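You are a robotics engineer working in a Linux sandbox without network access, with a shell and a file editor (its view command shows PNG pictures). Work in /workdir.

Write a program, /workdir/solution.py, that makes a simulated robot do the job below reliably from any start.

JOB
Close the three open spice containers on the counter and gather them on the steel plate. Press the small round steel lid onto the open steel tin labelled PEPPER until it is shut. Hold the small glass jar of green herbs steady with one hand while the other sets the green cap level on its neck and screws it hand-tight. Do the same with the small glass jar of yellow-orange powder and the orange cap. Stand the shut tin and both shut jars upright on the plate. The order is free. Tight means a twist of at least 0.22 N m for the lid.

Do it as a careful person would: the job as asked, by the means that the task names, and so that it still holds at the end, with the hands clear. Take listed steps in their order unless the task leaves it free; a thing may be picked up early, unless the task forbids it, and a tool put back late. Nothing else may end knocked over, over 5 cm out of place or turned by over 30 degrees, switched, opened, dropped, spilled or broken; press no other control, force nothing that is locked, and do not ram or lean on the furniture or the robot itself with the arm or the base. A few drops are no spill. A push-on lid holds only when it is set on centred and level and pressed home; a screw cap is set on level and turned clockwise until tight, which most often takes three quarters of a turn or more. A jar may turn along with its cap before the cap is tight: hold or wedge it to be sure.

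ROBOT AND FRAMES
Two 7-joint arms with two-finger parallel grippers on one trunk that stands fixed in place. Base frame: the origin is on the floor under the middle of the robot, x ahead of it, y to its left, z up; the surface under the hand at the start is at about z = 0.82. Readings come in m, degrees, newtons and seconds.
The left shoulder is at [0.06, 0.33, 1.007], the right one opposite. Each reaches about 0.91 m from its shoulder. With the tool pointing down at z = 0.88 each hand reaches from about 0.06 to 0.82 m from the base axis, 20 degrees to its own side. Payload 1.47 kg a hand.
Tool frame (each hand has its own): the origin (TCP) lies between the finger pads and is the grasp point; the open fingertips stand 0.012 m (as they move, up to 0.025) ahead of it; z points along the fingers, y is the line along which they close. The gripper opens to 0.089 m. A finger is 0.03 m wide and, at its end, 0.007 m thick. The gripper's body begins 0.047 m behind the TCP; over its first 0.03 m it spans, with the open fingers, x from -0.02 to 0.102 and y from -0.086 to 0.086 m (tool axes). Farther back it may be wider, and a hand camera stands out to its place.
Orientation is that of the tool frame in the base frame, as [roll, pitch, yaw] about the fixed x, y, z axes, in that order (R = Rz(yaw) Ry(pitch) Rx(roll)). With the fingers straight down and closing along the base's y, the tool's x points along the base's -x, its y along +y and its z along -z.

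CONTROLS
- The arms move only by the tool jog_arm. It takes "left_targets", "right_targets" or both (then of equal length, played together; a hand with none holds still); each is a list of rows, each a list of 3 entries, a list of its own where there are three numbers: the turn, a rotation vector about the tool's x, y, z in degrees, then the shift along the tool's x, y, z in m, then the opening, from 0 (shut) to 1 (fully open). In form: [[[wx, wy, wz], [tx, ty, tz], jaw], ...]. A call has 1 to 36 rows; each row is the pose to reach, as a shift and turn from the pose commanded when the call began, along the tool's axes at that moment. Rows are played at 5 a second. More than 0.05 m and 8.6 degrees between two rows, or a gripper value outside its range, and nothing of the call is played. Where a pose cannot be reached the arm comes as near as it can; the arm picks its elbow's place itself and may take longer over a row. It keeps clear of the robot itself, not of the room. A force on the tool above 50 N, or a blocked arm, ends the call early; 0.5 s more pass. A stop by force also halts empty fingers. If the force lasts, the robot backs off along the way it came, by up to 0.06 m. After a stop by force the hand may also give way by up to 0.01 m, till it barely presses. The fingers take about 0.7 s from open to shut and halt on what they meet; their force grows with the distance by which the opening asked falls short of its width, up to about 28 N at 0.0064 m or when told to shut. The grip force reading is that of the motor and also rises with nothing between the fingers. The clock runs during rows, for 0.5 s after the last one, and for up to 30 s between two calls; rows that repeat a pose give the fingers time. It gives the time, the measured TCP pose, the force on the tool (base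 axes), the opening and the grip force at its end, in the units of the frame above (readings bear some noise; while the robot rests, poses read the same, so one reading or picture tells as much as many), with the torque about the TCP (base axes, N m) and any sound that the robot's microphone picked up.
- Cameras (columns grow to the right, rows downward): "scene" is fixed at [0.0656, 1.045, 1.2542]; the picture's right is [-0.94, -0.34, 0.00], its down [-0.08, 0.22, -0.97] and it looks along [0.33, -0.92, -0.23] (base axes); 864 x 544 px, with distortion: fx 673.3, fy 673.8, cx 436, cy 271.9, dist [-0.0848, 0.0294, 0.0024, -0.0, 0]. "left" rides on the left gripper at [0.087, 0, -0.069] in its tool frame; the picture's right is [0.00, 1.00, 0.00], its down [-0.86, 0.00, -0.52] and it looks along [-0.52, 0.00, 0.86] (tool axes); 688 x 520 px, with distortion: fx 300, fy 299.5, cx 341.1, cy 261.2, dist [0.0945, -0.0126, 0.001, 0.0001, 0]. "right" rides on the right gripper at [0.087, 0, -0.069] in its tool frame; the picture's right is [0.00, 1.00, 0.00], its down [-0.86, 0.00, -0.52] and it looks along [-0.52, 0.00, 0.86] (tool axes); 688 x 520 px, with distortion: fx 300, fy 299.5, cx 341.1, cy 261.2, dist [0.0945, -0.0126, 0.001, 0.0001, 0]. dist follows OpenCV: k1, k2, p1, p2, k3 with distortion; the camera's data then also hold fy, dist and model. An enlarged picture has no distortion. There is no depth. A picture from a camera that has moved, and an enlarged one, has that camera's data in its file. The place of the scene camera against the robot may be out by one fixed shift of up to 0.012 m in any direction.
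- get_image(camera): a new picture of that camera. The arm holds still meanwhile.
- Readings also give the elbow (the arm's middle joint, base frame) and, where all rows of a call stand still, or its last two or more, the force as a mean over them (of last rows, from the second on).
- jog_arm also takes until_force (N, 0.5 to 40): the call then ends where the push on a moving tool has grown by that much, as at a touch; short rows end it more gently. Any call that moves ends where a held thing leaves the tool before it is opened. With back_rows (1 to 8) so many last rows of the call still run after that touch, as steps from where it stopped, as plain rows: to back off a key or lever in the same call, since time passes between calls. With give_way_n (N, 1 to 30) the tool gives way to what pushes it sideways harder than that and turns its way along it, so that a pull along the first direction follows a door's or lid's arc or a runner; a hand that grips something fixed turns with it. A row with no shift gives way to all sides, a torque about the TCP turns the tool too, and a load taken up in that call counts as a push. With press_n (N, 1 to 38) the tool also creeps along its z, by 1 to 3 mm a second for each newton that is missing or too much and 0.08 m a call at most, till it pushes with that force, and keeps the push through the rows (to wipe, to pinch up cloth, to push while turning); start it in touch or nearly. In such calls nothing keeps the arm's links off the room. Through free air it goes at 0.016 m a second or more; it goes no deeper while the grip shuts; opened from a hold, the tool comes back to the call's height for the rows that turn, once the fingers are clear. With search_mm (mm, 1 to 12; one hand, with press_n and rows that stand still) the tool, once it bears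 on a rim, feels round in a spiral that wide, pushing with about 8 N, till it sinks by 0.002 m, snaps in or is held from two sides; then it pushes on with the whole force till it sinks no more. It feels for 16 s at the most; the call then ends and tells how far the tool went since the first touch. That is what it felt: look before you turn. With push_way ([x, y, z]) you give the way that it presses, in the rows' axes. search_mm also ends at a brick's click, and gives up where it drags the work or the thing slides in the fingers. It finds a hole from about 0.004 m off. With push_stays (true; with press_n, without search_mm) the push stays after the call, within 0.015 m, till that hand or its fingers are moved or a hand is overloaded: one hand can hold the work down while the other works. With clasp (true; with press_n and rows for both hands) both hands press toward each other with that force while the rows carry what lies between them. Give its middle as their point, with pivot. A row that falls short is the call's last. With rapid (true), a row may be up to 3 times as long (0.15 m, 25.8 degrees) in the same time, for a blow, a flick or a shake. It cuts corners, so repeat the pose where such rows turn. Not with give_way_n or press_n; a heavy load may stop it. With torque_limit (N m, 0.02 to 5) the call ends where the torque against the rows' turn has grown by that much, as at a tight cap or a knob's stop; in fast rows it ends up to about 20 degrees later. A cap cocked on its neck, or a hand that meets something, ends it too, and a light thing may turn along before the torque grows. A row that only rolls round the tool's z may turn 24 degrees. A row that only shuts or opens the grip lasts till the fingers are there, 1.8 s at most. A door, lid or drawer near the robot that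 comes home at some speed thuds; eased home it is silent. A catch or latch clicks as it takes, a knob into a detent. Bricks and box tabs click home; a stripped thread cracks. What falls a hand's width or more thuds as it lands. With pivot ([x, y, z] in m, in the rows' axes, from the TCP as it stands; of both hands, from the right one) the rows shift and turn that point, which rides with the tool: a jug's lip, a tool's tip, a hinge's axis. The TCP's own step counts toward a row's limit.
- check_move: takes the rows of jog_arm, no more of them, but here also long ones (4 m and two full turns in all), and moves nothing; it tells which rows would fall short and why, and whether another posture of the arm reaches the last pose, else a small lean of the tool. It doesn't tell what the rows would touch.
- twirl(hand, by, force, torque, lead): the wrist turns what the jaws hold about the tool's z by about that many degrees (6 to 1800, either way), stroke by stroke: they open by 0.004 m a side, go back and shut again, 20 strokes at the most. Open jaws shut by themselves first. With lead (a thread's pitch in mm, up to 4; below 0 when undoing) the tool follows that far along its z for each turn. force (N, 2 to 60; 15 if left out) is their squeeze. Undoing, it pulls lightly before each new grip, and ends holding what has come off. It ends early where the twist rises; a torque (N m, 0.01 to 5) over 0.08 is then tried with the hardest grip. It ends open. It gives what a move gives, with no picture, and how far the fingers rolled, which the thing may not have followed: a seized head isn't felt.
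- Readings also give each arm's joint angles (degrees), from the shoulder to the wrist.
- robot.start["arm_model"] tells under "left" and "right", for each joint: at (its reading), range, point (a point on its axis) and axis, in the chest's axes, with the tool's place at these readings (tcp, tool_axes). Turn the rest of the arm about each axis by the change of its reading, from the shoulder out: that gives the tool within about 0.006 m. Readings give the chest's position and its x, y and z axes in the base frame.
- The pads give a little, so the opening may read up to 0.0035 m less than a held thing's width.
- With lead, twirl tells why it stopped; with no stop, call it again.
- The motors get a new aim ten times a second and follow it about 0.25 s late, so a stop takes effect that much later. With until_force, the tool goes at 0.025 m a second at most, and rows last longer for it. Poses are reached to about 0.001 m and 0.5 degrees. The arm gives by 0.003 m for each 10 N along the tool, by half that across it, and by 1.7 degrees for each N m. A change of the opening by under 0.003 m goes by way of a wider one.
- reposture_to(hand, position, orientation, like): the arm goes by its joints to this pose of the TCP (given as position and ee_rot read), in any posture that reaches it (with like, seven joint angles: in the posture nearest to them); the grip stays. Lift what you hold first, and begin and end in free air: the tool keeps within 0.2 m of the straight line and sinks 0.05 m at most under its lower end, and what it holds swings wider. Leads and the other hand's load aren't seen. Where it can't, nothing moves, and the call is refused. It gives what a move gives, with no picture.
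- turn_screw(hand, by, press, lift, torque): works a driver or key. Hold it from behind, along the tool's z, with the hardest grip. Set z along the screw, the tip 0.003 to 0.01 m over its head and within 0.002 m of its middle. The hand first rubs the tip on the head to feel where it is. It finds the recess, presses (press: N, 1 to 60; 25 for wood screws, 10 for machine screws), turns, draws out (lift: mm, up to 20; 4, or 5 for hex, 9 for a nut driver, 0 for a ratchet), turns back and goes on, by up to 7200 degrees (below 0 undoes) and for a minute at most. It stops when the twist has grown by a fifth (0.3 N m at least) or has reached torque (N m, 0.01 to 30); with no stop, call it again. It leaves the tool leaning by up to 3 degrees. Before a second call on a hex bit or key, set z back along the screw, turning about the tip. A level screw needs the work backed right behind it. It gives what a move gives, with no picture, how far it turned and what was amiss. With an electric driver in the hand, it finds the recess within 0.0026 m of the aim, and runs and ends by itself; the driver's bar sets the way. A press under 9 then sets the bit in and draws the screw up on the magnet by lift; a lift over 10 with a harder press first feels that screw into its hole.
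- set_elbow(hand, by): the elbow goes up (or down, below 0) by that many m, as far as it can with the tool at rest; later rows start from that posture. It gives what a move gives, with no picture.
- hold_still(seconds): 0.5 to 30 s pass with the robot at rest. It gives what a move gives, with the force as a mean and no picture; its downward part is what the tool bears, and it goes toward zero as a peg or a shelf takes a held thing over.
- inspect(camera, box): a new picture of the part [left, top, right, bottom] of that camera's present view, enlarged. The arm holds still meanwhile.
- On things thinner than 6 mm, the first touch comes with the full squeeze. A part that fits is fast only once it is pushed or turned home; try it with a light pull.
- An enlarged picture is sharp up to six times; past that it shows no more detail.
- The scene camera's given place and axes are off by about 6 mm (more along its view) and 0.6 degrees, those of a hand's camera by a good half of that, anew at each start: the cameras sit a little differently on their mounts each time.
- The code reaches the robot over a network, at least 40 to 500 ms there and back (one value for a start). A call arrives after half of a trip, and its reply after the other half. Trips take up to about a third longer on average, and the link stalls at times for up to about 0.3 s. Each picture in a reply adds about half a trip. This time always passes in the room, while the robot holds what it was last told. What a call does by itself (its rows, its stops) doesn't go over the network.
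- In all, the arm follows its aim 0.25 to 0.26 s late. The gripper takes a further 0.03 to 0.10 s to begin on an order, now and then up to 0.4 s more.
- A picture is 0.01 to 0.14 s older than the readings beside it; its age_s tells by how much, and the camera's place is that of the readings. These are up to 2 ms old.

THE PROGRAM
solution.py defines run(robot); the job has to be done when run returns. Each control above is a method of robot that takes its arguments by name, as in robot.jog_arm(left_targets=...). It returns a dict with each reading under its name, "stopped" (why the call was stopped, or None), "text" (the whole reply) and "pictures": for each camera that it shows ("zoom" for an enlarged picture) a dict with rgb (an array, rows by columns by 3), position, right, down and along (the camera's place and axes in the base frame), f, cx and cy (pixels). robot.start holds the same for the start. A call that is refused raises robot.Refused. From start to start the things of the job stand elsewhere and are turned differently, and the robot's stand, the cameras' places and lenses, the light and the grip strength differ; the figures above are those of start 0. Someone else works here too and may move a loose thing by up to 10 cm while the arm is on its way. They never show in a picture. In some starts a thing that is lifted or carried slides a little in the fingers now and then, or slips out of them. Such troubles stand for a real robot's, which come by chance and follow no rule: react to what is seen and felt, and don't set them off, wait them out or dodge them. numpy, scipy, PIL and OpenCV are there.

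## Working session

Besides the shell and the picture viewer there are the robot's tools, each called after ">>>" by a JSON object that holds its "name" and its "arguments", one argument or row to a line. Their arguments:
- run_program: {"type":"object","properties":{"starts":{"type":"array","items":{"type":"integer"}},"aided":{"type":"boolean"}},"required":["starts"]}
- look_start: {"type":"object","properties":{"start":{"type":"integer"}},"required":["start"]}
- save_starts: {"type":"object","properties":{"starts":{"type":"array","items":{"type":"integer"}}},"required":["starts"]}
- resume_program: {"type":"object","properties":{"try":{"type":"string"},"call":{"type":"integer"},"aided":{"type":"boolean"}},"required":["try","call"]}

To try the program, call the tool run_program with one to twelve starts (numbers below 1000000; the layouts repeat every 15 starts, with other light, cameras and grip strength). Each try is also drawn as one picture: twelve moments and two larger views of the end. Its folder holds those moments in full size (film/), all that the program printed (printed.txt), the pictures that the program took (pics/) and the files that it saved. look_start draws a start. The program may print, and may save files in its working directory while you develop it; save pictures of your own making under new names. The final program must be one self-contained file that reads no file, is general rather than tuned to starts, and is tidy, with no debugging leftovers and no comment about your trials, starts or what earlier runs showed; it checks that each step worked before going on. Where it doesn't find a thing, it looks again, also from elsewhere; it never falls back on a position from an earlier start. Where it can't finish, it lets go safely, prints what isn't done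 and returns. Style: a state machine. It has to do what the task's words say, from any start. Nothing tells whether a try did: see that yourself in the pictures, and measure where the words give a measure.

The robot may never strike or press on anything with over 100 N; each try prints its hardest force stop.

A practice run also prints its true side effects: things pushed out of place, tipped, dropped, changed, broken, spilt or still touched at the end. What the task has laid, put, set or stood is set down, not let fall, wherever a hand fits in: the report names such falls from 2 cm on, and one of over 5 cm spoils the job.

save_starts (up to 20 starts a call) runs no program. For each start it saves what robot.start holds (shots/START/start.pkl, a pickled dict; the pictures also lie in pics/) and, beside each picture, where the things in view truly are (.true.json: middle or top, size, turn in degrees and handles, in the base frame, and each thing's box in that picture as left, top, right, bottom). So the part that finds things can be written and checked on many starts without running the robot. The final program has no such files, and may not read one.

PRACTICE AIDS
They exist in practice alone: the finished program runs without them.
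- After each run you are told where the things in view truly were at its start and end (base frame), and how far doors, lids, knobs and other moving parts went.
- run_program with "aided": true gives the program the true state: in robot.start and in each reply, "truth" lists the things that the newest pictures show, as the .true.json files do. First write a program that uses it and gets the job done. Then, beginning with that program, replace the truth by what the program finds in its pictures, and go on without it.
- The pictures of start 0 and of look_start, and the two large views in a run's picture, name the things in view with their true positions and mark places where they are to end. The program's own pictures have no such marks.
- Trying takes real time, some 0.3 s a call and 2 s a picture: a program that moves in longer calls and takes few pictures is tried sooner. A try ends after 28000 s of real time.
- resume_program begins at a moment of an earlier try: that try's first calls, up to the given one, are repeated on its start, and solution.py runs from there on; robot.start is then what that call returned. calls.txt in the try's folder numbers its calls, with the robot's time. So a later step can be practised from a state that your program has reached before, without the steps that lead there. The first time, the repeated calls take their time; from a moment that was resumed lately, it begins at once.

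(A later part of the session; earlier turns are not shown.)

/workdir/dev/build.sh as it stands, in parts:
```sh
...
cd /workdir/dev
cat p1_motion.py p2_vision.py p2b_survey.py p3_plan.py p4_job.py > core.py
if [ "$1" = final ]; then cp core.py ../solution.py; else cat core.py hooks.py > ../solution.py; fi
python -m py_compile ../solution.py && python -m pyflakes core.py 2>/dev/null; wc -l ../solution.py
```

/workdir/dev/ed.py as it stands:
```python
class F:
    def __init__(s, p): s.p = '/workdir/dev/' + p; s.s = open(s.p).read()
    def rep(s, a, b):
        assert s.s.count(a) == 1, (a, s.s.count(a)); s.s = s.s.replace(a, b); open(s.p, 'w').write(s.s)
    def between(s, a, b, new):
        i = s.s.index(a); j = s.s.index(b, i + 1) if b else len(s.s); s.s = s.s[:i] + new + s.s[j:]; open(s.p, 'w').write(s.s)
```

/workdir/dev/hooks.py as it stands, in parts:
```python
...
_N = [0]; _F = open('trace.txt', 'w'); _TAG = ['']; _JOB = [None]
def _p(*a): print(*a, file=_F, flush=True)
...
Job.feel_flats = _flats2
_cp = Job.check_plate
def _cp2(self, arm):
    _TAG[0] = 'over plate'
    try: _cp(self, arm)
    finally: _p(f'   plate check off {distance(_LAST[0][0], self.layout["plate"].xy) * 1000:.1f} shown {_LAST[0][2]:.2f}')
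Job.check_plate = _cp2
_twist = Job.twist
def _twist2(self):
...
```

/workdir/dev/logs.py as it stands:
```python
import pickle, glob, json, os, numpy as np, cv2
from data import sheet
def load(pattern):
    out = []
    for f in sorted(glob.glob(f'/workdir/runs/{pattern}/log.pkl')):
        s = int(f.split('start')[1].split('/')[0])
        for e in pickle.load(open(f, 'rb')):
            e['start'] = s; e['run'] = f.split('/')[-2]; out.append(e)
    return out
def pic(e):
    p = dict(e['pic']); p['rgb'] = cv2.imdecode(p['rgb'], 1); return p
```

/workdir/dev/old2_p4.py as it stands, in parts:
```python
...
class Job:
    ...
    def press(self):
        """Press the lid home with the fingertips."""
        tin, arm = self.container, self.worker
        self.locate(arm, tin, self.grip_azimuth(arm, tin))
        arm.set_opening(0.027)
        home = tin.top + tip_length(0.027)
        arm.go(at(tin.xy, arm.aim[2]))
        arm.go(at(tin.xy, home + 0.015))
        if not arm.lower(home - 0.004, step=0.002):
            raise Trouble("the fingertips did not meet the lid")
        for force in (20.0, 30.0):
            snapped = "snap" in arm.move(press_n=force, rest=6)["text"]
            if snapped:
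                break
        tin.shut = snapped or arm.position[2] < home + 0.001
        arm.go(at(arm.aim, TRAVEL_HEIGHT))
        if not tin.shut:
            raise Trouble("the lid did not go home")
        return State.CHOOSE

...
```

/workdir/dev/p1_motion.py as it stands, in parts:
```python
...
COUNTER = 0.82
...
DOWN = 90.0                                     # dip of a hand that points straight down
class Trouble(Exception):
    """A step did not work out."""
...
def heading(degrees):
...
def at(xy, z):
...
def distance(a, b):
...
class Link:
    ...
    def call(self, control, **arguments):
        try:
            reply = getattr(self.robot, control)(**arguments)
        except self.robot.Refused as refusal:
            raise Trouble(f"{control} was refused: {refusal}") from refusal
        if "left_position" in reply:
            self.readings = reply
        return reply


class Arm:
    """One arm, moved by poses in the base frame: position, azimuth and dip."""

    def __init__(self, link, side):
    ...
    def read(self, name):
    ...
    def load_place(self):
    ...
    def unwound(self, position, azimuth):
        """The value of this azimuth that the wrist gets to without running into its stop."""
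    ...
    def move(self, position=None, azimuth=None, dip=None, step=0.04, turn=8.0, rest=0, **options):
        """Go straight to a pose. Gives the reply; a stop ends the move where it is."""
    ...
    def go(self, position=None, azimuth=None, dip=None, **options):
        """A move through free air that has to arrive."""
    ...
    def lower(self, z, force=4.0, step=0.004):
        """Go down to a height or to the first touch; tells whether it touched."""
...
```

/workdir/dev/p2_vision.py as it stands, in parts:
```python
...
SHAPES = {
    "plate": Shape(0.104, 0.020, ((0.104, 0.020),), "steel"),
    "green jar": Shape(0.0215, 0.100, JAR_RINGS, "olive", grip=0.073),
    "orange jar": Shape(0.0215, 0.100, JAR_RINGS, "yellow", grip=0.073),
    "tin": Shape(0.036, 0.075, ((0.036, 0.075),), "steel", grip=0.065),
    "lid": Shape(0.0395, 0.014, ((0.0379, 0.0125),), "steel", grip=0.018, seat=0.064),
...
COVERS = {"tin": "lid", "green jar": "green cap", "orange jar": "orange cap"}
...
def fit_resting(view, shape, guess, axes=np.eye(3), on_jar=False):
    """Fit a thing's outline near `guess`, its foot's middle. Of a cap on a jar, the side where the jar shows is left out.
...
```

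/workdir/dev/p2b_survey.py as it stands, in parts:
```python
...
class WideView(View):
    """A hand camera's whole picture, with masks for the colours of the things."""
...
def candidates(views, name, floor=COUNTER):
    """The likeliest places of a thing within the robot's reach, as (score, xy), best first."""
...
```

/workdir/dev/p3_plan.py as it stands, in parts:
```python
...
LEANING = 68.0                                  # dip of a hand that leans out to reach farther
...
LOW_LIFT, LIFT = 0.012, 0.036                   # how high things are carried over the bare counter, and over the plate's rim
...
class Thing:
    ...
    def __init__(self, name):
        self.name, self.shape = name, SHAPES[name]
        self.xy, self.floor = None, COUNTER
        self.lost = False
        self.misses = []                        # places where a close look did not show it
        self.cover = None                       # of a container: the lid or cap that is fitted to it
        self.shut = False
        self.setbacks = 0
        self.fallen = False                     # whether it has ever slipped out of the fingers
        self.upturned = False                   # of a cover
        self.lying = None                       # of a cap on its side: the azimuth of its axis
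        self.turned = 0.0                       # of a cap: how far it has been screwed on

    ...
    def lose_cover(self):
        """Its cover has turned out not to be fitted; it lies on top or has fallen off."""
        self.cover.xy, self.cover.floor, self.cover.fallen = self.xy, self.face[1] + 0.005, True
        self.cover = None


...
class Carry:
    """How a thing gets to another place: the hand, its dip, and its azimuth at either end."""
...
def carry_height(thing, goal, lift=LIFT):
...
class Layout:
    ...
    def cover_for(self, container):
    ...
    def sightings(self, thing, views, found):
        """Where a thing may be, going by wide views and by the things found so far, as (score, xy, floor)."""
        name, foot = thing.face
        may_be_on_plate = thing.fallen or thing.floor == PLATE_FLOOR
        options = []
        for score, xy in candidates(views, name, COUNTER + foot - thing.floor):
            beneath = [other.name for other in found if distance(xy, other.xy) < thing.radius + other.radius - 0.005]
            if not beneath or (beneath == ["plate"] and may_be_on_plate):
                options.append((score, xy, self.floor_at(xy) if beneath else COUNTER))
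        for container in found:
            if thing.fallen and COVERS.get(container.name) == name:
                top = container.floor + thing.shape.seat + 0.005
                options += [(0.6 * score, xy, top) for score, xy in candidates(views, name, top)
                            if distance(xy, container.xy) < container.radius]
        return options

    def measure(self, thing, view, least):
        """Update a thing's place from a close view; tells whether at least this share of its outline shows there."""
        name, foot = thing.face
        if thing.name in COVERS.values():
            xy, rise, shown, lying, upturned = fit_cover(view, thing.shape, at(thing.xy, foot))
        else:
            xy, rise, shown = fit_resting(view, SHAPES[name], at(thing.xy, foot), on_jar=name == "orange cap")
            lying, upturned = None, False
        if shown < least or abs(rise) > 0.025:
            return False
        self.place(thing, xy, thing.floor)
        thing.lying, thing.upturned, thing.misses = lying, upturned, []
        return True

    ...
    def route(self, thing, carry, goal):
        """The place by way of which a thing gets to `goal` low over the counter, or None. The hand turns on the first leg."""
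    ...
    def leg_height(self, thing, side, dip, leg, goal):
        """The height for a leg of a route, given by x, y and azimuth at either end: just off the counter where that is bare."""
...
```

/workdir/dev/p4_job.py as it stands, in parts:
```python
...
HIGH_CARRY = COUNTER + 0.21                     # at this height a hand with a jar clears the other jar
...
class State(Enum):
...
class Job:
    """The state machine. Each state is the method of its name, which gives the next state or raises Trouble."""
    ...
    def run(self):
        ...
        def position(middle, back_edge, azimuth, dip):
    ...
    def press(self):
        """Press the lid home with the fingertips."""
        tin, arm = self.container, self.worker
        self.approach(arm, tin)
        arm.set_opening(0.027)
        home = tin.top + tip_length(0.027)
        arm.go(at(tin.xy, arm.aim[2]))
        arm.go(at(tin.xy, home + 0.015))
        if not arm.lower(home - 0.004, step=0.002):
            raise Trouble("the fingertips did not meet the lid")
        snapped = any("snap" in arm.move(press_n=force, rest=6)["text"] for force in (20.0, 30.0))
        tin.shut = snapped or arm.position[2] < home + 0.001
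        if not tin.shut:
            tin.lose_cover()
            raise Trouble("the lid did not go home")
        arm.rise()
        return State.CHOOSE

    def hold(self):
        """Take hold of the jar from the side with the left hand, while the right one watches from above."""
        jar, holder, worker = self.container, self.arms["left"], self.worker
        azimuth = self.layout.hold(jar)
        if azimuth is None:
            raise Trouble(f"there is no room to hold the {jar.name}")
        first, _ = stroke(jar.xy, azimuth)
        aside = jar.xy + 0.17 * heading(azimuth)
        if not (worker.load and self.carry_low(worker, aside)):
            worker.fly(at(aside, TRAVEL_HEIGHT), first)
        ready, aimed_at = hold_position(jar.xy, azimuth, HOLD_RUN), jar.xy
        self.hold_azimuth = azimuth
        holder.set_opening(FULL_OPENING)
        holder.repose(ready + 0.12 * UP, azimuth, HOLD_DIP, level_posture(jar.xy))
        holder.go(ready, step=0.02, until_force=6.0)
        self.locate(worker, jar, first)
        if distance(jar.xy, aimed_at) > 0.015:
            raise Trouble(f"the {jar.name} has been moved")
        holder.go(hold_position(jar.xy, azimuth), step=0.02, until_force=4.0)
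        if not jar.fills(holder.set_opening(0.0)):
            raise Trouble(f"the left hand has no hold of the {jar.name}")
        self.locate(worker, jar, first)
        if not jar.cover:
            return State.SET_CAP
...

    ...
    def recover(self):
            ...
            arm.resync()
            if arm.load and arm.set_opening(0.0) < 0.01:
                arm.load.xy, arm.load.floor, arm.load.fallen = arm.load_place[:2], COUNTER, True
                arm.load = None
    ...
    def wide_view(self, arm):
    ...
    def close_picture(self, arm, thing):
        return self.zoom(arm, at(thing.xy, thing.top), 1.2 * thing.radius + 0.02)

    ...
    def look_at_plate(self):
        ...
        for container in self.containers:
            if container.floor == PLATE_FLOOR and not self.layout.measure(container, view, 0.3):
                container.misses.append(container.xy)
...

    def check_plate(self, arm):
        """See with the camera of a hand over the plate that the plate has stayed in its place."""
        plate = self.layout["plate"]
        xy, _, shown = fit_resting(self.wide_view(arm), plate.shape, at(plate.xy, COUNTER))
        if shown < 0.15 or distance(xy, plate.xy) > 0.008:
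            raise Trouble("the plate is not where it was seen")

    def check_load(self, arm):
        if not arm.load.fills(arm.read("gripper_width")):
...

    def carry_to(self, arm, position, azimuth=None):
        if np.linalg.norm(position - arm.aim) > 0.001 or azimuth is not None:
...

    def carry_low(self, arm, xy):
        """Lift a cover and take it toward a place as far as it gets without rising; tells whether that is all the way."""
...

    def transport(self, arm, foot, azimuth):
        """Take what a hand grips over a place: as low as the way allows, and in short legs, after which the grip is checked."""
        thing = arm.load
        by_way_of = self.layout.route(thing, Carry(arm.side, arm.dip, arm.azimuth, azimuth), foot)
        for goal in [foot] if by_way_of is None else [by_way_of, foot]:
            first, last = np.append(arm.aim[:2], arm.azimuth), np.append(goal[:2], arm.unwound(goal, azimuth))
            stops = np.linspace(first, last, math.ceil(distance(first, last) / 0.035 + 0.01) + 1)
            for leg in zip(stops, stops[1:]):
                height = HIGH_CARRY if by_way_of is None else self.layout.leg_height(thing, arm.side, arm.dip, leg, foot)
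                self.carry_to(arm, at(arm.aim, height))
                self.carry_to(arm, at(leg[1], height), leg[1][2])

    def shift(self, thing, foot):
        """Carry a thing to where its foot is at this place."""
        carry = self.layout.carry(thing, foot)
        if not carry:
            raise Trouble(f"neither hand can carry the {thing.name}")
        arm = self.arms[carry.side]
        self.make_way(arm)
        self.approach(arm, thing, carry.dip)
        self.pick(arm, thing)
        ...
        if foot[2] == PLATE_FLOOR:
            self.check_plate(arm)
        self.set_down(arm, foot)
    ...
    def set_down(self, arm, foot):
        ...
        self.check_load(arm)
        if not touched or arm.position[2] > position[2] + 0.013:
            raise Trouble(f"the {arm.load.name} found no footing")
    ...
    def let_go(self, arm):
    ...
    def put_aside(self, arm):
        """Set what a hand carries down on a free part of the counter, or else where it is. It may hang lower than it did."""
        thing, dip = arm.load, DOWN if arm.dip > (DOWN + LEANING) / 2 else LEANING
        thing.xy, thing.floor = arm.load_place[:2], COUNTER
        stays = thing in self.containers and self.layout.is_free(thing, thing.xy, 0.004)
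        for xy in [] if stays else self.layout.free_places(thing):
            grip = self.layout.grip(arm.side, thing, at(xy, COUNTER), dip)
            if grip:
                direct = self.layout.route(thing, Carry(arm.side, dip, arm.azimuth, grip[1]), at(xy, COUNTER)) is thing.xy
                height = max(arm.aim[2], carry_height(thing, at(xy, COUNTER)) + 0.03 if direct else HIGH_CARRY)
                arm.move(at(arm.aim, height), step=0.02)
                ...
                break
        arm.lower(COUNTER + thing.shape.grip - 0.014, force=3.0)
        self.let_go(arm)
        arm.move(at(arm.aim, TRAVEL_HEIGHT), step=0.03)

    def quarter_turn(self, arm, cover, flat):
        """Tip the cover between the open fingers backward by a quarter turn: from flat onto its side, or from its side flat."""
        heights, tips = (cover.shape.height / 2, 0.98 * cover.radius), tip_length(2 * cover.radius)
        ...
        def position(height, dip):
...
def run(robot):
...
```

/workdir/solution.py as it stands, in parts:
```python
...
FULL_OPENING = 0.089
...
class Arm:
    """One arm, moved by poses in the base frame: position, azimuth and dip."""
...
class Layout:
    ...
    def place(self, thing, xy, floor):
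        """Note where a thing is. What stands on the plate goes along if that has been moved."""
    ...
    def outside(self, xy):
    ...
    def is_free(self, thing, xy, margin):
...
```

```bash
cd /workdir/dev; cat > t_over2.py <<'E'
from logs import *
import sys, time
exec(open('p1_motion.py').read() + open('p2_vision.py').read() + open('p2b_survey.py').read())
es = [e for e in load(sys.argv[1]) if e['tag'] == 'over plate' and e['key'] != 'zoom']
for e in es:
    v = WideView(pic(e), Rotation.from_euler('xyz', e['readings'][e['side'] + '_ee_rot'], degrees=True).as_matrix() @ e['mount'])
    xy0 = e['known']['plate'][0]; out = []
    t = time.time(); c = candidates([v], 'plate'); t = time.time() - t
    fits = [fit_resting(v, SHAPES['plate'], at(xy, .82)) for _, xy in c]
    _, _, s0 = fit_resting(v, SHAPES['plate'], at(xy0, .82))
    false = [fit_resting(v, SHAPES['plate'], at(xy0 + d * heading(a), .82)) for d in (.035, .06, .1) for a in range(0, 360, 45)]
    fs = [f[2] for f, g in zip(false, [xy0 + d * heading(a) for d in (.035, .06, .1) for a in range(0, 360, 45)]) if distance(f[0], g) < .008]
    print(e['start'], e['side'][0], f'true {s0:.2f} false {max(fs, default=0):.2f} ({len(fs)}) |', *[f'{distance(f[0], xy0) * 1000:.0f}/{sc:.2f}/{f[2]:.2f}' for f, (sc, _) in zip(fits[:4], c)], f'{t:.1f}s')
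E
python3 t_over2.py '021_*'
```

```text
60 l true 0.67 false 0.11 (4) | 1/0.58/0.67 79/0.23/0.10 53/0.22/0.11 98/0.21/0.12 0.3s
60 l true 0.60 false 0.08 (1) | 1/0.51/0.60 100/0.21/0.05 113/0.21/0.02 143/0.21/0.06 0.2s
60 r true 0.67 false 0.00 (0) | 1/0.61/0.68 136/0.28/0.09 74/0.28/0.05 1/0.24/0.68 0.3s
61 l true 0.65 false 0.03 (3) | 2/0.60/0.66 153/0.27/0.21 2/0.20/0.65 96/0.19/0.04 0.2s
61 l true 0.57 false 0.05 (1) | 3/0.46/0.57 71/0.27/0.03 226/0.24/0.05 86/0.23/0.05 0.3s
61 r true 0.19 false 0.04 (1) | 0/0.45/0.28 68/0.23/0.04 365/0.22/0.08 178/0.22/0.07 0.2s
63 l true 0.48 false 0.04 (1) | 1/0.51/0.48 165/0.25/0.47 166/0.25/0.11 89/0.21/0.02 0.3s
63 l true 0.66 false 0.00 (0) | 2/0.51/0.66 68/0.27/0.12 88/0.22/0.02 125/0.20/0.05 0.2s
63 l true 0.66 false 0.06 (1) | 2/0.47/0.66 146/0.22/0.02 93/0.20/0.03 45/0.20/0.06 0.3s
63 r true 0.61 false 0.08 (4) | 1/0.59/0.61 110/0.27/0.05 87/0.26/0.08 84/0.26/0.05 0.2s
65 l true 0.68 false 0.04 (1) | 1/0.55/0.68 66/0.28/0.15 86/0.23/0.04 51/0.21/0.02 0.3s
65 l true 0.64 false 0.03 (1) | 2/0.51/0.62 116/0.32/0.07 72/0.18/0.06 117/0.18/0.03 0.1s
65 r true 0.69 false 0.07 (2) | 0/0.62/0.69 164/0.30/0.09 188/0.24/0.06 122/0.23/0.07 0.2s
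66 l true 0.50 false 0.00 (0) | 1/0.56/0.53 163/0.27/0.18 178/0.26/0.07 1/0.25/0.52 0.2s
66 l true 0.62 false 0.04 (1) | 3/0.44/0.62 160/0.25/0.05 141/0.24/0.03 123/0.20/0.03 0.3s
66 r true 0.24 false 0.05 (1) | 0/0.41/0.24 81/0.24/0.07 156/0.24/0.06 53/0.22/0.07 0.1s
67 l true 0.49 false 0.05 (2) | 2/0.51/0.49 166/0.36/0.43 168/0.21/0.10 91/0.20/0.04 0.3s
67 l true 0.59 false 0.00 (0) | 2/0.44/0.59 153/0.25/0.08 138/0.23/0.06 190/0.23/0.06 0.2s
67 r true 0.33 false 0.06 (1) | 1/0.54/0.34 370/0.32/0.10 76/0.28/0.04 125/0.26/0.12 0.3s
68 l true 0.41 false 0.08 (2) | 2/0.52/0.41 181/0.28/0.53 2/0.24/0.42 35/0.23/0.03 0.2s
68 l true 0.64 false 0.07 (1) | 3/0.49/0.65 46/0.25/0.08 109/0.24/0.03 87/0.22/0.09 0.3s
68 r true 0.24 false 0.06 (1) | 1/0.46/0.24 104/0.28/0.07 60/0.26/0.06 317/0.26/0.10 0.2s
69 l true 0.48 false 0.00 (0) | 2/0.53/0.48 198/0.29/0.52 2/0.26/0.49 60/0.20/0.04 0.3s
69 l true 0.61 false 0.09 (2) | 2/0.51/0.61 117/0.26/0.10 155/0.26/0.05 68/0.19/0.08 0.2s
69 r true 0.33 false 0.00 (0) | 1/0.51/0.34 365/0.24/0.12 133/0.23/0.14 80/0.22/0.05 0.4s
70 l true 0.48 false 0.00 (0) | 2/0.51/0.48 168/0.26/0.47 169/0.22/0.10 53/0.21/0.03 0.3s
70 l true 0.59 false 0.03 (1) | 2/0.50/0.59 166/0.25/0.03 149/0.23/0.04 109/0.23/0.06 0.2s
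70 r true 0.67 false 0.00 (0) | 1/0.64/0.67 83/0.29/0.03 86/0.25/0.04 133/0.21/0.06 0.2s
71 r true 0.66 false 0.07 (2) | 1/0.54/0.65 120/0.24/0.03 64/0.22/0.01 130/0.22/0.02 0.3s
71 l true 0.60 false 0.07 (2) | 2/0.49/0.60 125/0.23/0.04 110/0.21/0.04 110/0.21/0.05 0.2s
71 r true 0.65 false 0.10 (4) | 1/0.61/0.65 71/0.32/0.07 114/0.26/0.05 84/0.22/0.03 0.3s
73 l true 0.70 false 0.16 (2) | 3/0.56/0.70 46/0.26/0.07 216/0.24/0.21 104/0.23/0.04 0.2s
73 l true 0.56 false 0.00 (0) | 2/0.58/0.56 323/0.39/0.20 53/0.23/0.08 85/0.23/0.04 0.3s
74 l true 0.61 false 0.08 (2) | 2/0.61/0.61 168/0.39/0.41 2/0.23/0.61 165/0.20/0.39 0.2s
74 l true 0.52 false 0.10 (3) | 4/0.42/0.52 45/0.36/0.02 62/0.26/0.06 66/0.25/0.06 0.3s
74 l true 0.39 false 0.00 (0) | 1/0.53/0.39 121/0.28/0.10 175/0.27/0.11 182/0.25/0.06 0.2s
```

```bash
cd /workdir/dev; cat > /tmp/t.py <<'E'
import sys; sys.path.insert(0,'/workdir/dev')
from logs import *
exec(open('p1_motion.py').read() + open('p2_vision.py').read() + open('p2b_survey.py').read() + open('p3_plan.py').read())
L = load('021_*')
out=[]
for e in [e for e in L if e['tag'] == 'over plate' and e['key'] != 'zoom']:
    v = WideView(pic(e), Rotation.from_euler('xyz', e['readings'][e['side'] + '_ee_rot'], degrees=True).as_matrix() @ e['mount'])
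    out.append(round(1000*distance(candidates([v], 'plate')[0][1], e['known']['plate'][0]),1))
print(sorted(out))
es=[e for e in L if e['start']==73 and e['key']!='zoom' and 175<=e['n']<=187]
vs=[WideView(pic(e), Rotation.from_euler('xyz', e['readings'][e['side'] + '_ee_rot'], degrees=True).as_matrix() @ e['mount']) for e in es]
print(len(vs))
for nm,fl in (('lid',.82),('lid',.889),('tin',.82)):
    print(nm,fl,[(round(float(s),2),xy.round(3).tolist()) for s,xy in candidates(vs,nm,fl)[:4]])
for s in sorted({e['start'] for e in L}):
    es=[e for e in L if e['start']==s and e['key']!='zoom' and e['n']<=6]
    vs=[WideView(pic(e)) for e in es]
    print(s,[(round(float(s),2),xy.round(2).tolist()) for s,xy in candidates(vs,'lid')[:3]])
E
python3 /tmp/t.py
```

```text
[0.9, 0.9, 0.9, 1.0, 1.2, 1.2, 1.3, 1.3, 1.4, 1.4, 1.5, 1.7, 1.7, 1.9, 2.0, 2.0, 2.1, 2.1, 2.1, 2.3, 2.4, 2.5, 2.6, 2.6, 2.7, 2.9, 2.9, 3.2, 3.2, 3.3, 3.7, 3.8, 3.9, 4.0, 4.6, 4.7]
4
lid 0.82 [(0.76, [0.531, -0.434]), (0.4, [0.58, -0.171]), (0.36, [0.776, -0.186]), (0.36, [0.654, -0.522])]
lid 0.889 [(0.92, [0.59, -0.024]), (0.42, [0.736, -0.162]), (0.35, [0.524, -0.405]), (0.33, [0.321, 0.236])]
tin 0.82 [(0.56, [0.591, -0.024]), (0.35, [0.397, 0.092]), (0.35, [0.513, 0.461]), (0.35, [0.509, 0.486])]
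60 [(0.89, [0.5, 0.27]), (0.57, [0.58, -0.48]), (0.37, [0.63, -0.22])]
61 [(0.86, [0.4, 0.32]), (0.57, [0.48, -0.43]), (0.39, [0.53, -0.17])]
63 [(0.77, [0.5, 0.27]), (0.51, [0.59, -0.5]), (0.35, [0.63, -0.21])]
65 [(0.91, [0.5, 0.22]), (0.54, [0.58, -0.54]), (0.41, [0.7, -0.62])]
66 [(0.89, [0.45, 0.27]), (0.51, [0.53, -0.5]), (0.35, [0.55, -0.56])]
67 [(0.91, [0.45, 0.22]), (0.55, [0.52, -0.53]), (0.35, [0.65, -0.62])]
68 [(0.86, [0.45, 0.27]), (0.59, [0.54, -0.49]), (0.4, [0.58, -0.22])]
69 [(0.86, [0.45, 0.27]), (0.51, [0.53, -0.49]), (0.36, [0.55, -0.56])]
70 [(0.84, [0.5, 0.27]), (0.59, [0.58, -0.48]), (0.37, [0.71, -0.57])]
71 [(0.91, [0.5, 0.22]), (0.52, [0.58, -0.54]), (0.38, [0.7, -0.62])]
73 [(0.86, [0.45, 0.32]), (0.58, [0.53, -0.44]), (0.37, [0.37, 0.11])]
74 [(0.86, [0.45, 0.32]), (0.56, [0.53, -0.44]), (0.35, [0.58, -0.17])]
```

```bash
cd /workdir/dev; cat > /tmp/t.py <<'E'
import sys; sys.path.insert(0,'/workdir/dev')
from logs import *
exec(open('p1_motion.py').read() + open('p2_vision.py').read() + open('p2b_survey.py').read() + open('p3_plan.py').read())
L = load('021_*')
res={}
for s in sorted({e['start'] for e in L}):
    es=[e for e in L if e['start']==s and e['key']!='zoom' and e['tag']=='survey' and e['mount'] is not None]
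    for a,b in list(zip(es[::2],es[1::2]))[:3]:
        vs=[WideView(pic(e), Rotation.from_euler('xyz', e['readings'][e['side'] + '_ee_rot'], degrees=True).as_matrix() @ e['mount']) for e in (a,b)]
        for n,c in COVERS.items():
            xy,fl,face=a['known'][n]
            top=fl+SHAPES[c].seat+.005
            sc=max([sc for sc,p in candidates(vs,c,top) if distance(p,xy)<SHAPES[n].radius],default=0)
            res.setdefault((c,face[0]==c,fl),[]).append(round(float(sc),2))
            if face[0]!=c and a['known'][c][1]<.83:
                sc=max([sc for sc,p in candidates(vs,c) if distance(p,a['known'][c][0])<.02],default=0)
                res.setdefault((c,'counter'),[]).append(round(float(sc),2))
for k,v in res.items(): print(k,sorted(v))
E
python3 /tmp/t.py
```

```text
('lid', True, 0.824) [0.0, 0.0, 0.0, 0.0, 0.0, 0.0, 0.0, 0.0, 0.0, 0.0, 0.0, 0.0, 0.0, 0.0, 0.0, 0.0, 0.0, 0.0, 0.0, 0.0, 0.0, 0.0, 0.0, 0.0, 0.0, 0.0, 0.32, 0.34, 0.35, 0.36, 0.36, 0.38, 0.39]
('green cap', False, 0.82) [0.0, 0.0, 0.0, 0.0, 0.0, 0.0, 0.0, 0.0, 0.0, 0.0, 0.0, 0.0, 0.0, 0.0, 0.0]
('green cap', 'counter') [0.8, 0.9, 0.9, 0.9, 0.9, 0.9, 0.9, 0.9, 0.9, 0.9, 0.9, 0.9, 0.9, 0.9, 0.9]
('orange cap', False, 0.82) [0.0, 0.32, 0.46, 0.49, 0.63, 0.64, 0.66, 0.66, 0.67, 0.68, 0.69, 0.69, 0.69, 0.7, 0.7, 0.7, 0.73, 0.74, 0.74, 0.74, 0.75, 0.76, 0.76, 0.77, 0.8, 0.8, 0.83, 0.83]
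('orange cap', 'counter') [0.84, 0.84, 0.87, 0.89, 0.89, 0.89, 0.89, 0.9, 0.9, 0.9, 0.9, 0.9, 0.9, 0.9, 0.9, 0.9, 0.9, 0.9, 0.9, 0.9, 0.9, 0.9, 0.9, 0.9, 0.9, 0.9, 0.9, 0.9]
('green cap', True, 0.824) [0.89, 0.89, 0.89, 0.9, 0.9, 0.9, 0.9, 0.9, 0.9, 0.9, 0.9, 0.9, 0.9, 0.9, 0.9, 0.9, 0.9, 0.9]
('orange cap', True, 0.824) [0.67, 0.71, 0.71, 0.73, 0.73, 0.74, 0.76, 0.81]
('green cap', True, 0.82) [0.9, 0.9, 0.9]
('lid', False, 0.82) [0.0, 0.0, 0.9]
('lid', 'counter') [0.0, 0.0]
```

```bash
cd /workdir/dev; cp -r /workdir/dev /tmp/dev_bak_021 2>/dev/null; cat > /tmp/e.py <<'E'
import sys; sys.path.insert(0,'/workdir/dev')
from ed import F
f=F('p1_motion.py')
f.rep('''            self.readings = reply
        return reply
''','''            self.readings = reply
        return reply

    def heard(self, sound):
        """Whether the last move made this sound."""
        return sound in self.readings["text"]
''')
f=F('p3_plan.py')
f.rep('''        self.fallen = False                     # whether it has ever slipped out of the fingers
''','''        self.strayed = False                    # whether it has ever left the fingers other than planned
''')
f.rep('self.cover.floor, self.cover.fallen =','self.cover.floor, self.cover.strayed =')
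f.rep('may_be_on_plate = thing.fallen or','may_be_on_plate = thing.strayed or')
f.rep('''            if thing.fallen and COVERS.get(container.name) == name:
                top = container.floor + thing.shape.seat + 0.005
                options += [(0.6 * score, xy, top) for score, xy in candidates(views, name, top)
''','''            if thing.strayed and COVERS.get(container.name) == name:
                top = container.floor + thing.shape.seat + 0.005
                trust = 0.6 if name == "orange cap" else 1.0            # the powder in the open jar looks much like its cap
                options += [(trust * score, xy, top) for score, xy in candidates(views, name, top)
''')
f.rep('abs(rise) > 0.025','abs(rise) > 0.035')
f=F('p4_job.py')
f.rep('''        snapped = any("snap" in arm.move(press_n=force, rest=6)["text"] for force in (20.0, 30.0))
        tin.shut = snapped or arm.position[2] < home + 0.001
''','''        for force in (20.0, 30.0):
            if not self.link.heard("snap"):
                arm.move(press_n=force, rest=6)
        tin.shut = self.link.heard("snap") or arm.position[2] < home + 0.003
''')
f.rep('arm.load.floor, arm.load.fallen =','arm.load.floor, arm.load.strayed =')
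f.rep('1.2 * thing.radius + 0.02)','1.5 * thing.radius + 0.013)')
f.rep('self.layout.measure(container, view, 0.3)','self.layout.measure(container, view, 0.2)')
f.rep('''        plate = self.layout["plate"]
        xy, _, shown = fit_resting(self.wide_view(arm), plate.shape, at(plate.xy, COUNTER))
        if shown < 0.15 or distance(xy, plate.xy) > 0.008:
            raise Trouble("the plate is not where it was seen")
''','''        if all(distance(xy, self.layout["plate"].xy) > 0.01 for _, xy in candidates([self.wide_view(arm)], "plate")[:2]):
            raise Trouble("the plate is not where it was seen")
''')
f.between('    def carry_to(','    def carry_low(','''    def carry_to(self, arm, position, azimuth=None, **options):
        if np.linalg.norm(position - arm.aim) > 0.001 or azimuth is not None:
            arm.go(position, azimuth, step=0.02 if distance(position, arm.aim) > 0.001 else 0.01, **options)
            self.check_load(arm)

''')
f.between('    def transport(','    def shift(','''    def transport(self, arm, foot, azimuth):
        """Take what a hand grips over a place: as low as the way allows, and in short legs, after which the grip is checked.

        Before it is lifted over something, a dip toward the counter tells whether it hangs lower than it did.
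        """
        thing = arm.load
        low = carry_height(thing, foot, LOW_LIFT)
        by_way_of = self.layout.route(thing, Carry(arm.side, arm.dip, arm.azimuth, azimuth), foot)
        for goal in [foot] if by_way_of is None else [by_way_of, foot]:
            first, last = np.append(arm.aim[:2], arm.azimuth), np.append(goal[:2], arm.unwound(goal, azimuth))
            stops = np.linspace(first, last, math.ceil(distance(first, last) / 0.035 + 0.01) + 1)
            for leg in zip(stops, stops[1:]):
                height = HIGH_CARRY if by_way_of is None else self.layout.leg_height(thing, arm.side, arm.dip, leg, foot)
                if height > low and abs(arm.aim[2] - low) < 0.001 and arm.lower(low - 0.008, force=3.0):
                    raise Trouble(f"the {thing.name} has slid down in the fingers")
                self.carry_to(arm, at(arm.aim, max(height, arm.aim[2])))
                guard = {"until_force": 3.5} if arm.aim[2] > low + 0.001 else {}
                self.carry_to(arm, at(leg[1], height), leg[1][2], **guard)

''')
f.rep('arm.position[2] > position[2] + 0.013','arm.position[2] > position[2] + 0.022')
f.rep('''        """Set what a hand carries down on a free part of the counter, or else where it is. It may hang lower than it did."""
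        thing, dip = arm.load, DOWN if arm.dip > (DOWN + LEANING) / 2 else LEANING
        thing.xy, thing.floor = arm.load_place[:2], COUNTER
''','''        """Set what a hand carries down on a free part of the counter, or else where it is. It may hang lower than it did.

        A cover that comes to rest at its container's height is fitted after all, and has brought the container along.
        """
        thing, dip = arm.load, DOWN if arm.dip > (DOWN + LEANING) / 2 else LEANING
        thing.xy, thing.floor, thing.strayed = arm.load_place[:2], COUNTER, True
''')
f.rep('height = max(arm.aim[2], carry_height(thing','height = max(arm.aim[2] + 0.01, carry_height(thing')
f.rep('''        arm.lower(COUNTER + thing.shape.grip - 0.014, force=3.0)
        self.let_go(arm)
''','''        arm.lower(COUNTER + thing.shape.grip - 0.014, force=3.0)
        for container in self.containers:
            if self.layout.cover_for(container) is thing and abs(arm.load_place[2] - COUNTER - thing.shape.seat) < 0.01:
                container.cover, arm.load = thing, container
        self.let_go(arm)
''')
f=F('hooks.py')
f.between('_cp = Job.check_plate','_twist = ','''_cp = Job.check_plate
def _cp2(self, arm):
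    _TAG[0] = 'over plate'; _cp(self, arm)
Job.check_plate = _cp2
''')
E
python3 /tmp/e.py; grep -n fallen p*.py; cat build.sh; cat x4.py; ls ../shots | tr '\n' ' '
```

```text
p3_plan.py:59:        """Its cover has turned out not to be fitted; it lies on top or has fallen off."""
#!/bin/bash
cd /workdir/dev
cat p1_motion.py p2_vision.py p2b_survey.py p3_plan.py p4_job.py > core.py
if [ "$1" = final ]; then cp core.py ../solution.py; else cat core.py hooks.py > ../solution.py; fi
python -m py_compile ../solution.py && python -m pyflakes core.py 2>/dev/null; wc -l ../solution.py

def _show(job, name, what):
    r = job.link.call('get_image', camera='scene' if False else job.worker.side); c = job.layout[name]
    t = _true(name, c.xy); _p('  ==', name, what, t and (t['centre'], 'tilt', t.get('tilt'), 'yaw', t.get('yaw')))
def _looks(job, arm, cover, what, rolls):
    az0 = radial(arm.side, cover.xy)
    arm.fly(at(cover.xy, TRAVEL_HEIGHT), arm.azimuth)
    for k, roll in enumerate(rolls):
        xy = cover.xy + 0.006 * heading(100 * k)
        arm.fly(look_position(cover, xy, az0 + roll, DOWN), az0 + roll)
        _TAG[0] = f'{what} {cover.name}'; job.zoom(arm, at(xy, cover.top), 1.2 * cover.radius + 0.02); _LOG[-1]['axis'] = az0
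def _wide(job, what):
    for a in job.arms.values(): job.stand_by(a, VANTAGES[0], SURVEY_DIP)
    _TAG[0] = 'wide ' + what
    for a in job.arms.values(): job.wide_view(a)
def _main(job):
    job.survey(); job.calibrate()
    for cname in ('tin', 'orange jar', 'green jar'):
        job.container = job.layout[cname]; cover = job.cover = job.layout.cover_for(job.container)
        try:
            side, place = job.layout.tipping_place(cover)
            _p('COVER', cover.name, side, place)
            if side is None: continue
            arm = job.worker = job.arms[side]; job.make_way(arm)
            job.approach(arm, cover); job.pick(arm, cover)
            az = radial(side, place)
            job.transport(arm, at(place, COUNTER), az); job.set_down(arm, at(place, COUNTER))
            job.quarter_turn(arm, cover, True); _show(job, cover.name, 'side')
            if cover.name != 'lid':
                _looks(job, arm, cover, 'lying', (-130, -70, -20, 40, 100))
                _wide(job, 'lying ' + cover.name); job.make_way(arm)
                arm.set_opening(cover.opening); arm.fly(at(cover.xy, TRAVEL_HEIGHT), az); _show(job, cover.name, 'still side')
            job.quarter_turn(arm, cover, False); _show(job, cover.name, 'upturned')
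            _looks(job, arm, cover, 'upturned', (-90, 0, 70))
            _wide(job, 'upturned ' + cover.name)
            cover.upturned = True
            _measure0 = Layout.measure
            def keep(self, thing, view, least):
                ok = _measure0(self, thing, view, least); thing.upturned = True; return ok
            Layout.measure = keep
            try: job.turn_over()
            finally: Layout.measure = _measure0
            _show(job, cover.name, 'righted')
        except Trouble as e:
            _p('TROUBLE', e); job.recover()
0 1 10 100 101 102 103 104 105 106 107 108 109 11 110 111 112 113 114 115 116 117 118 119 12 13 14 2 3 4 5 6 7 8 9 
```

```bash
cd /workdir/dev; cat > /tmp/e.py <<'E'
import sys; sys.path.insert(0,'/workdir/dev')
from ed import F
f=F('p4_job.py')
f.between('    def check_plate(','    def check_load(','''    def check_place(self, arm, thing):
        """See with the camera of a hand that has come near a thing that it has stayed in its place."""
        name, foot = thing.face
        if all(distance(xy, thing.xy) > 0.015 for _, xy in candidates([self.wide_view(arm)], name, foot)[:2]):
            raise Trouble(f"the {thing.name} is not where it was seen")

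''')
f.rep('self.check_plate(arm)','self.check_place(arm, self.layout["plate"])')
f.rep('''        holder.go(ready, step=0.02, until_force=6.0)
''','''        self.check_place(holder, jar)
        holder.go(ready, step=0.02, until_force=6.0)
''')
f=F('hooks.py')
f.between('_cp = Job.check_plate','_twist = ','''_cp = Job.check_place; _cands = candidates; _LASTC = [None]
def candidates(*a, **k):
    _LASTC[0] = _cands(*a, **k); return _LASTC[0]
def _cp2(self, arm, thing):
    tag = _TAG[0]; _TAG[0] = 'over ' + thing.name
    try: _cp(self, arm, thing)
    finally: _TAG[0] = tag; _p('   place check', thing.name, *[f'{distance(xy, thing.xy) * 1000:.0f}/{s:.2f}' for s, xy in _LASTC[0][:3]])
Job.check_place = _cp2
''')
E
python3 /tmp/e.py
cat > x5_head.py <<'E'


# ---- fault injection (dev only)
MOST_TROUBLES = 10
def _slip(job, arm):
    w, o = arm.read('gripper_width'), arm.opening
    arm.opening = min(w + 0.008, FULL_OPENING); _play(arm, [(arm.aim, arm.aim_axes)])
    arm.opening = o; _play(arm, [(arm.aim, arm.aim_axes)])
    _p('  ** SLIP', arm.load.name, 'at', arm.position, 'w', w, '->', arm.read('gripper_width'), 'call', _N[0])
def _held(name): return lambda job, arm, to: arm.load is not None and arm.load.name == name and arm.opening == 0.0
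def _foot(arm): return arm.load_place[2]
def low(name):
    return lambda job, arm, to: _held(name)(job, arm, to) and COUNTER + .008 < _foot(arm) < COUNTER + .05 and distance(to, arm.aim) > .015
def high(name):
    return lambda job, arm, to: _held(name)(job, arm, to) and _foot(arm) > COUNTER + .12 and distance(arm.aim, job.container.xy) < .08
def over(name):
    return lambda job, arm, to: (_held(name)(job, arm, to) and distance(arm.load_place, job.container.xy) < .012
                                 and job.container.top < _foot(arm) < job.container.top + .022 and to[2] < arm.aim[2] - .005)
def rim(name, d):
    return lambda job, arm, to: (_held(name)(job, arm, to) and _foot(arm) > COUNTER + .03 and distance(to, arm.aim) > .005
                                 and distance(arm.load_place, job.layout['plate'].xy) < d)
def nudge(state, container, name, d, angle, loaded=None):
    def when(job, arm, to):
        return _STATE[0] == state and job.container is not None and job.container.name == container and (loaded is None or (arm.load is not None) == loaded)
    def act(job, arm):
        t = job.layout[name]
        for a in range(angle, angle + 360, 30):
            xy = t.xy + d * heading(a)
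            if name == 'plate' or (job.layout.is_free(t, xy, .01) and job.layout.outside(xy) < .02): break
        job.layout.place(t, xy, t.floor); _p('  ** NUDGE', name, 'believed at', xy.round(3), 'call', _N[0])
    return when, act
_STATE = ['']; _PENDING = []
def _wrap_state2(name):
    f = getattr(Job, name)
    def g(self):
        _STATE[0] = name
        if name in ('hold', 'gauge', 'fetch', 'press'):
            for fault in list(_PENDING):
                if isinstance(fault, tuple) and fault[0](self, self.worker, self.worker.aim): _PENDING.remove(fault); fault[1](self, None)
        return f(self)
    setattr(Job, name, g)
for _s in State:
    if _s is not State.DONE: _wrap_state2(_s.name.lower())
_play = Arm.play
def _play2(self, poses, **options):
    for fault in list(_PENDING):
        when, act = fault if isinstance(fault, tuple) else (fault, _slip)
        if _STATE[0] != 'recover' and when(_JOB[0], self, poses[-1][0]):
            _PENDING.remove(fault); act(_JOB[0], self); break
    return _play(self, poses, **options)
Arm.play = _play2
def _main(job):
    key = min(_KEYS, key=lambda s: np.linalg.norm(np.array(_KEYS[s]) - job.link.readings['left_position']))
    _PENDING.extend(_PLANS[key]); _p('PLAN', key)
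    job.run(); _p('UNUSED', len(_PENDING))
E
cat > mkx5.py <<'E'
import pickle, sys
keys = {s: list(pickle.load(open(f'/workdir/shots/{s}/start.pkl', 'rb'))['left_position']) for s in range(100, 120)}
open('/workdir/solution.py', 'a').write(open('/workdir/dev/x5_head.py').read() + f'_KEYS = {keys}\n' + open(sys.argv[1]).read())
E
cat > plans1.py <<'E'
_PLANS = {
 100: [low('lid'), low('green cap'), low('orange jar')],
 101: [high('lid'), low('green jar'), over('orange cap')],
 102: [over('lid'), high('green cap'), rim('orange jar', .17)],
 103: [rim('tin', .19), over('green cap'), rim('orange jar', .125)],
 104: [rim('tin', .13), rim('green jar', .17), high('orange cap')],
 105: [rim('tin', .10), rim('green jar', .125), low('orange cap')],
 106: [low('tin'), rim('green jar', .10), rim('orange jar', .085)],
 107: [nudge('gauge', 'tin', 'tin', .06, 0), nudge('hold', 'green jar', 'green jar', .07, 30), nudge('fetch', 'orange jar', 'orange cap', .09, 90)],
 108: [nudge('fetch', 'tin', 'lid', .09, 180), nudge('gather', 'green jar', 'plate', .04, 90, True), nudge('hold', 'orange jar', 'orange jar', .03, 200)],
 109: [nudge('gather', 'tin', 'plate', .07, 0, True), nudge('gather', 'green jar', 'green jar', .08, 100), rim('orange jar', .14)],
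}
_KEYS = {s: _KEYS[s] for s in _PLANS}
E
./build.sh; python3 mkx5.py plans1.py; python3 -m py_compile ../solution.py; tail -14 ../solution.py | cut -c1-300
```

```text
1534 ../solution.py
_KEYS = {100: [0.378, 0.1022, 1.09], 101: [0.3796, 0.0958, 1.0756], 102: [0.3644, 0.1432, 1.0884], 103: [0.373, 0.2739, 1.1193], 104: [0.3992, 0.2342, 1.0733], 105: [0.3696, 0.1287, 1.077], 106: [0.3496, 0.1764, 1.1154], 107: [0.3844, 0.0753, 1.1245], 108: [0.3662, 0.1388, 1.1045], 109: [0.3233, 0.6
_PLANS = {
 100: [low('lid'), low('green cap'), low('orange jar')],
 101: [high('lid'), low('green jar'), over('orange cap')],
 102: [over('lid'), high('green cap'), rim('orange jar', .17)],
 103: [rim('tin', .19), over('green cap'), rim('orange jar', .125)],
 104: [rim('tin', .13), rim('green jar', .17), high('orange cap')],
 105: [rim('tin', .10), rim('green jar', .125), low('orange cap')],
 106: [low('tin'), rim('green jar', .10), rim('orange jar', .085)],
 107: [nudge('gauge', 'tin', 'tin', .06, 0), nudge('hold', 'green jar', 'green jar', .07, 30), nudge('fetch', 'orange jar', 'orange cap', .09, 90)],
 108: [nudge('fetch', 'tin', 'lid', .09, 180), nudge('gather', 'green jar', 'plate', .04, 90, True), nudge('hold', 'orange jar', 'orange jar', .03, 200)],
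 109: [nudge('gather', 'tin', 'plate', .07, 0, True), nudge('gather', 'green jar', 'green jar', .08, 100), rim('orange jar', .14)],
}
_KEYS = {s: _KEYS[s] for s in _PLANS}
```

```bash
cd /workdir/dev; python3 - <<'E'
from ed import F
f=F('x5_head.py')
f.rep("        return _STATE[0] == state and","        if name == 'plate' and to is not None: return False\n        return _STATE[0] == state and")
f.rep("_play = Arm.play\n","""_lap = Job.look_at_plate
def _lap2(self):
    _lap(self)
    for fault in list(_PENDING):
        if isinstance(fault, tuple) and fault[0](self, self.arms['left'], None): _PENDING.remove(fault); fault[1](self, None)
Job.look_at_plate = _lap2
_play = Arm.play
""")
f=F('plans1.py')
f.rep(".04, 90, True)",".04, 90)"); f.rep(".07, 0, True)",".07, 0)")
f.rep("nudge('gather', 'green jar', 'green jar', .08, 100)","nudge('gather', 'green jar', 'green jar', .08, 100)")
E
./build.sh; python3 mkx5.py plans1.py; python3 -m py_compile ../solution.py
```

```text
1534 ../solution.py
```

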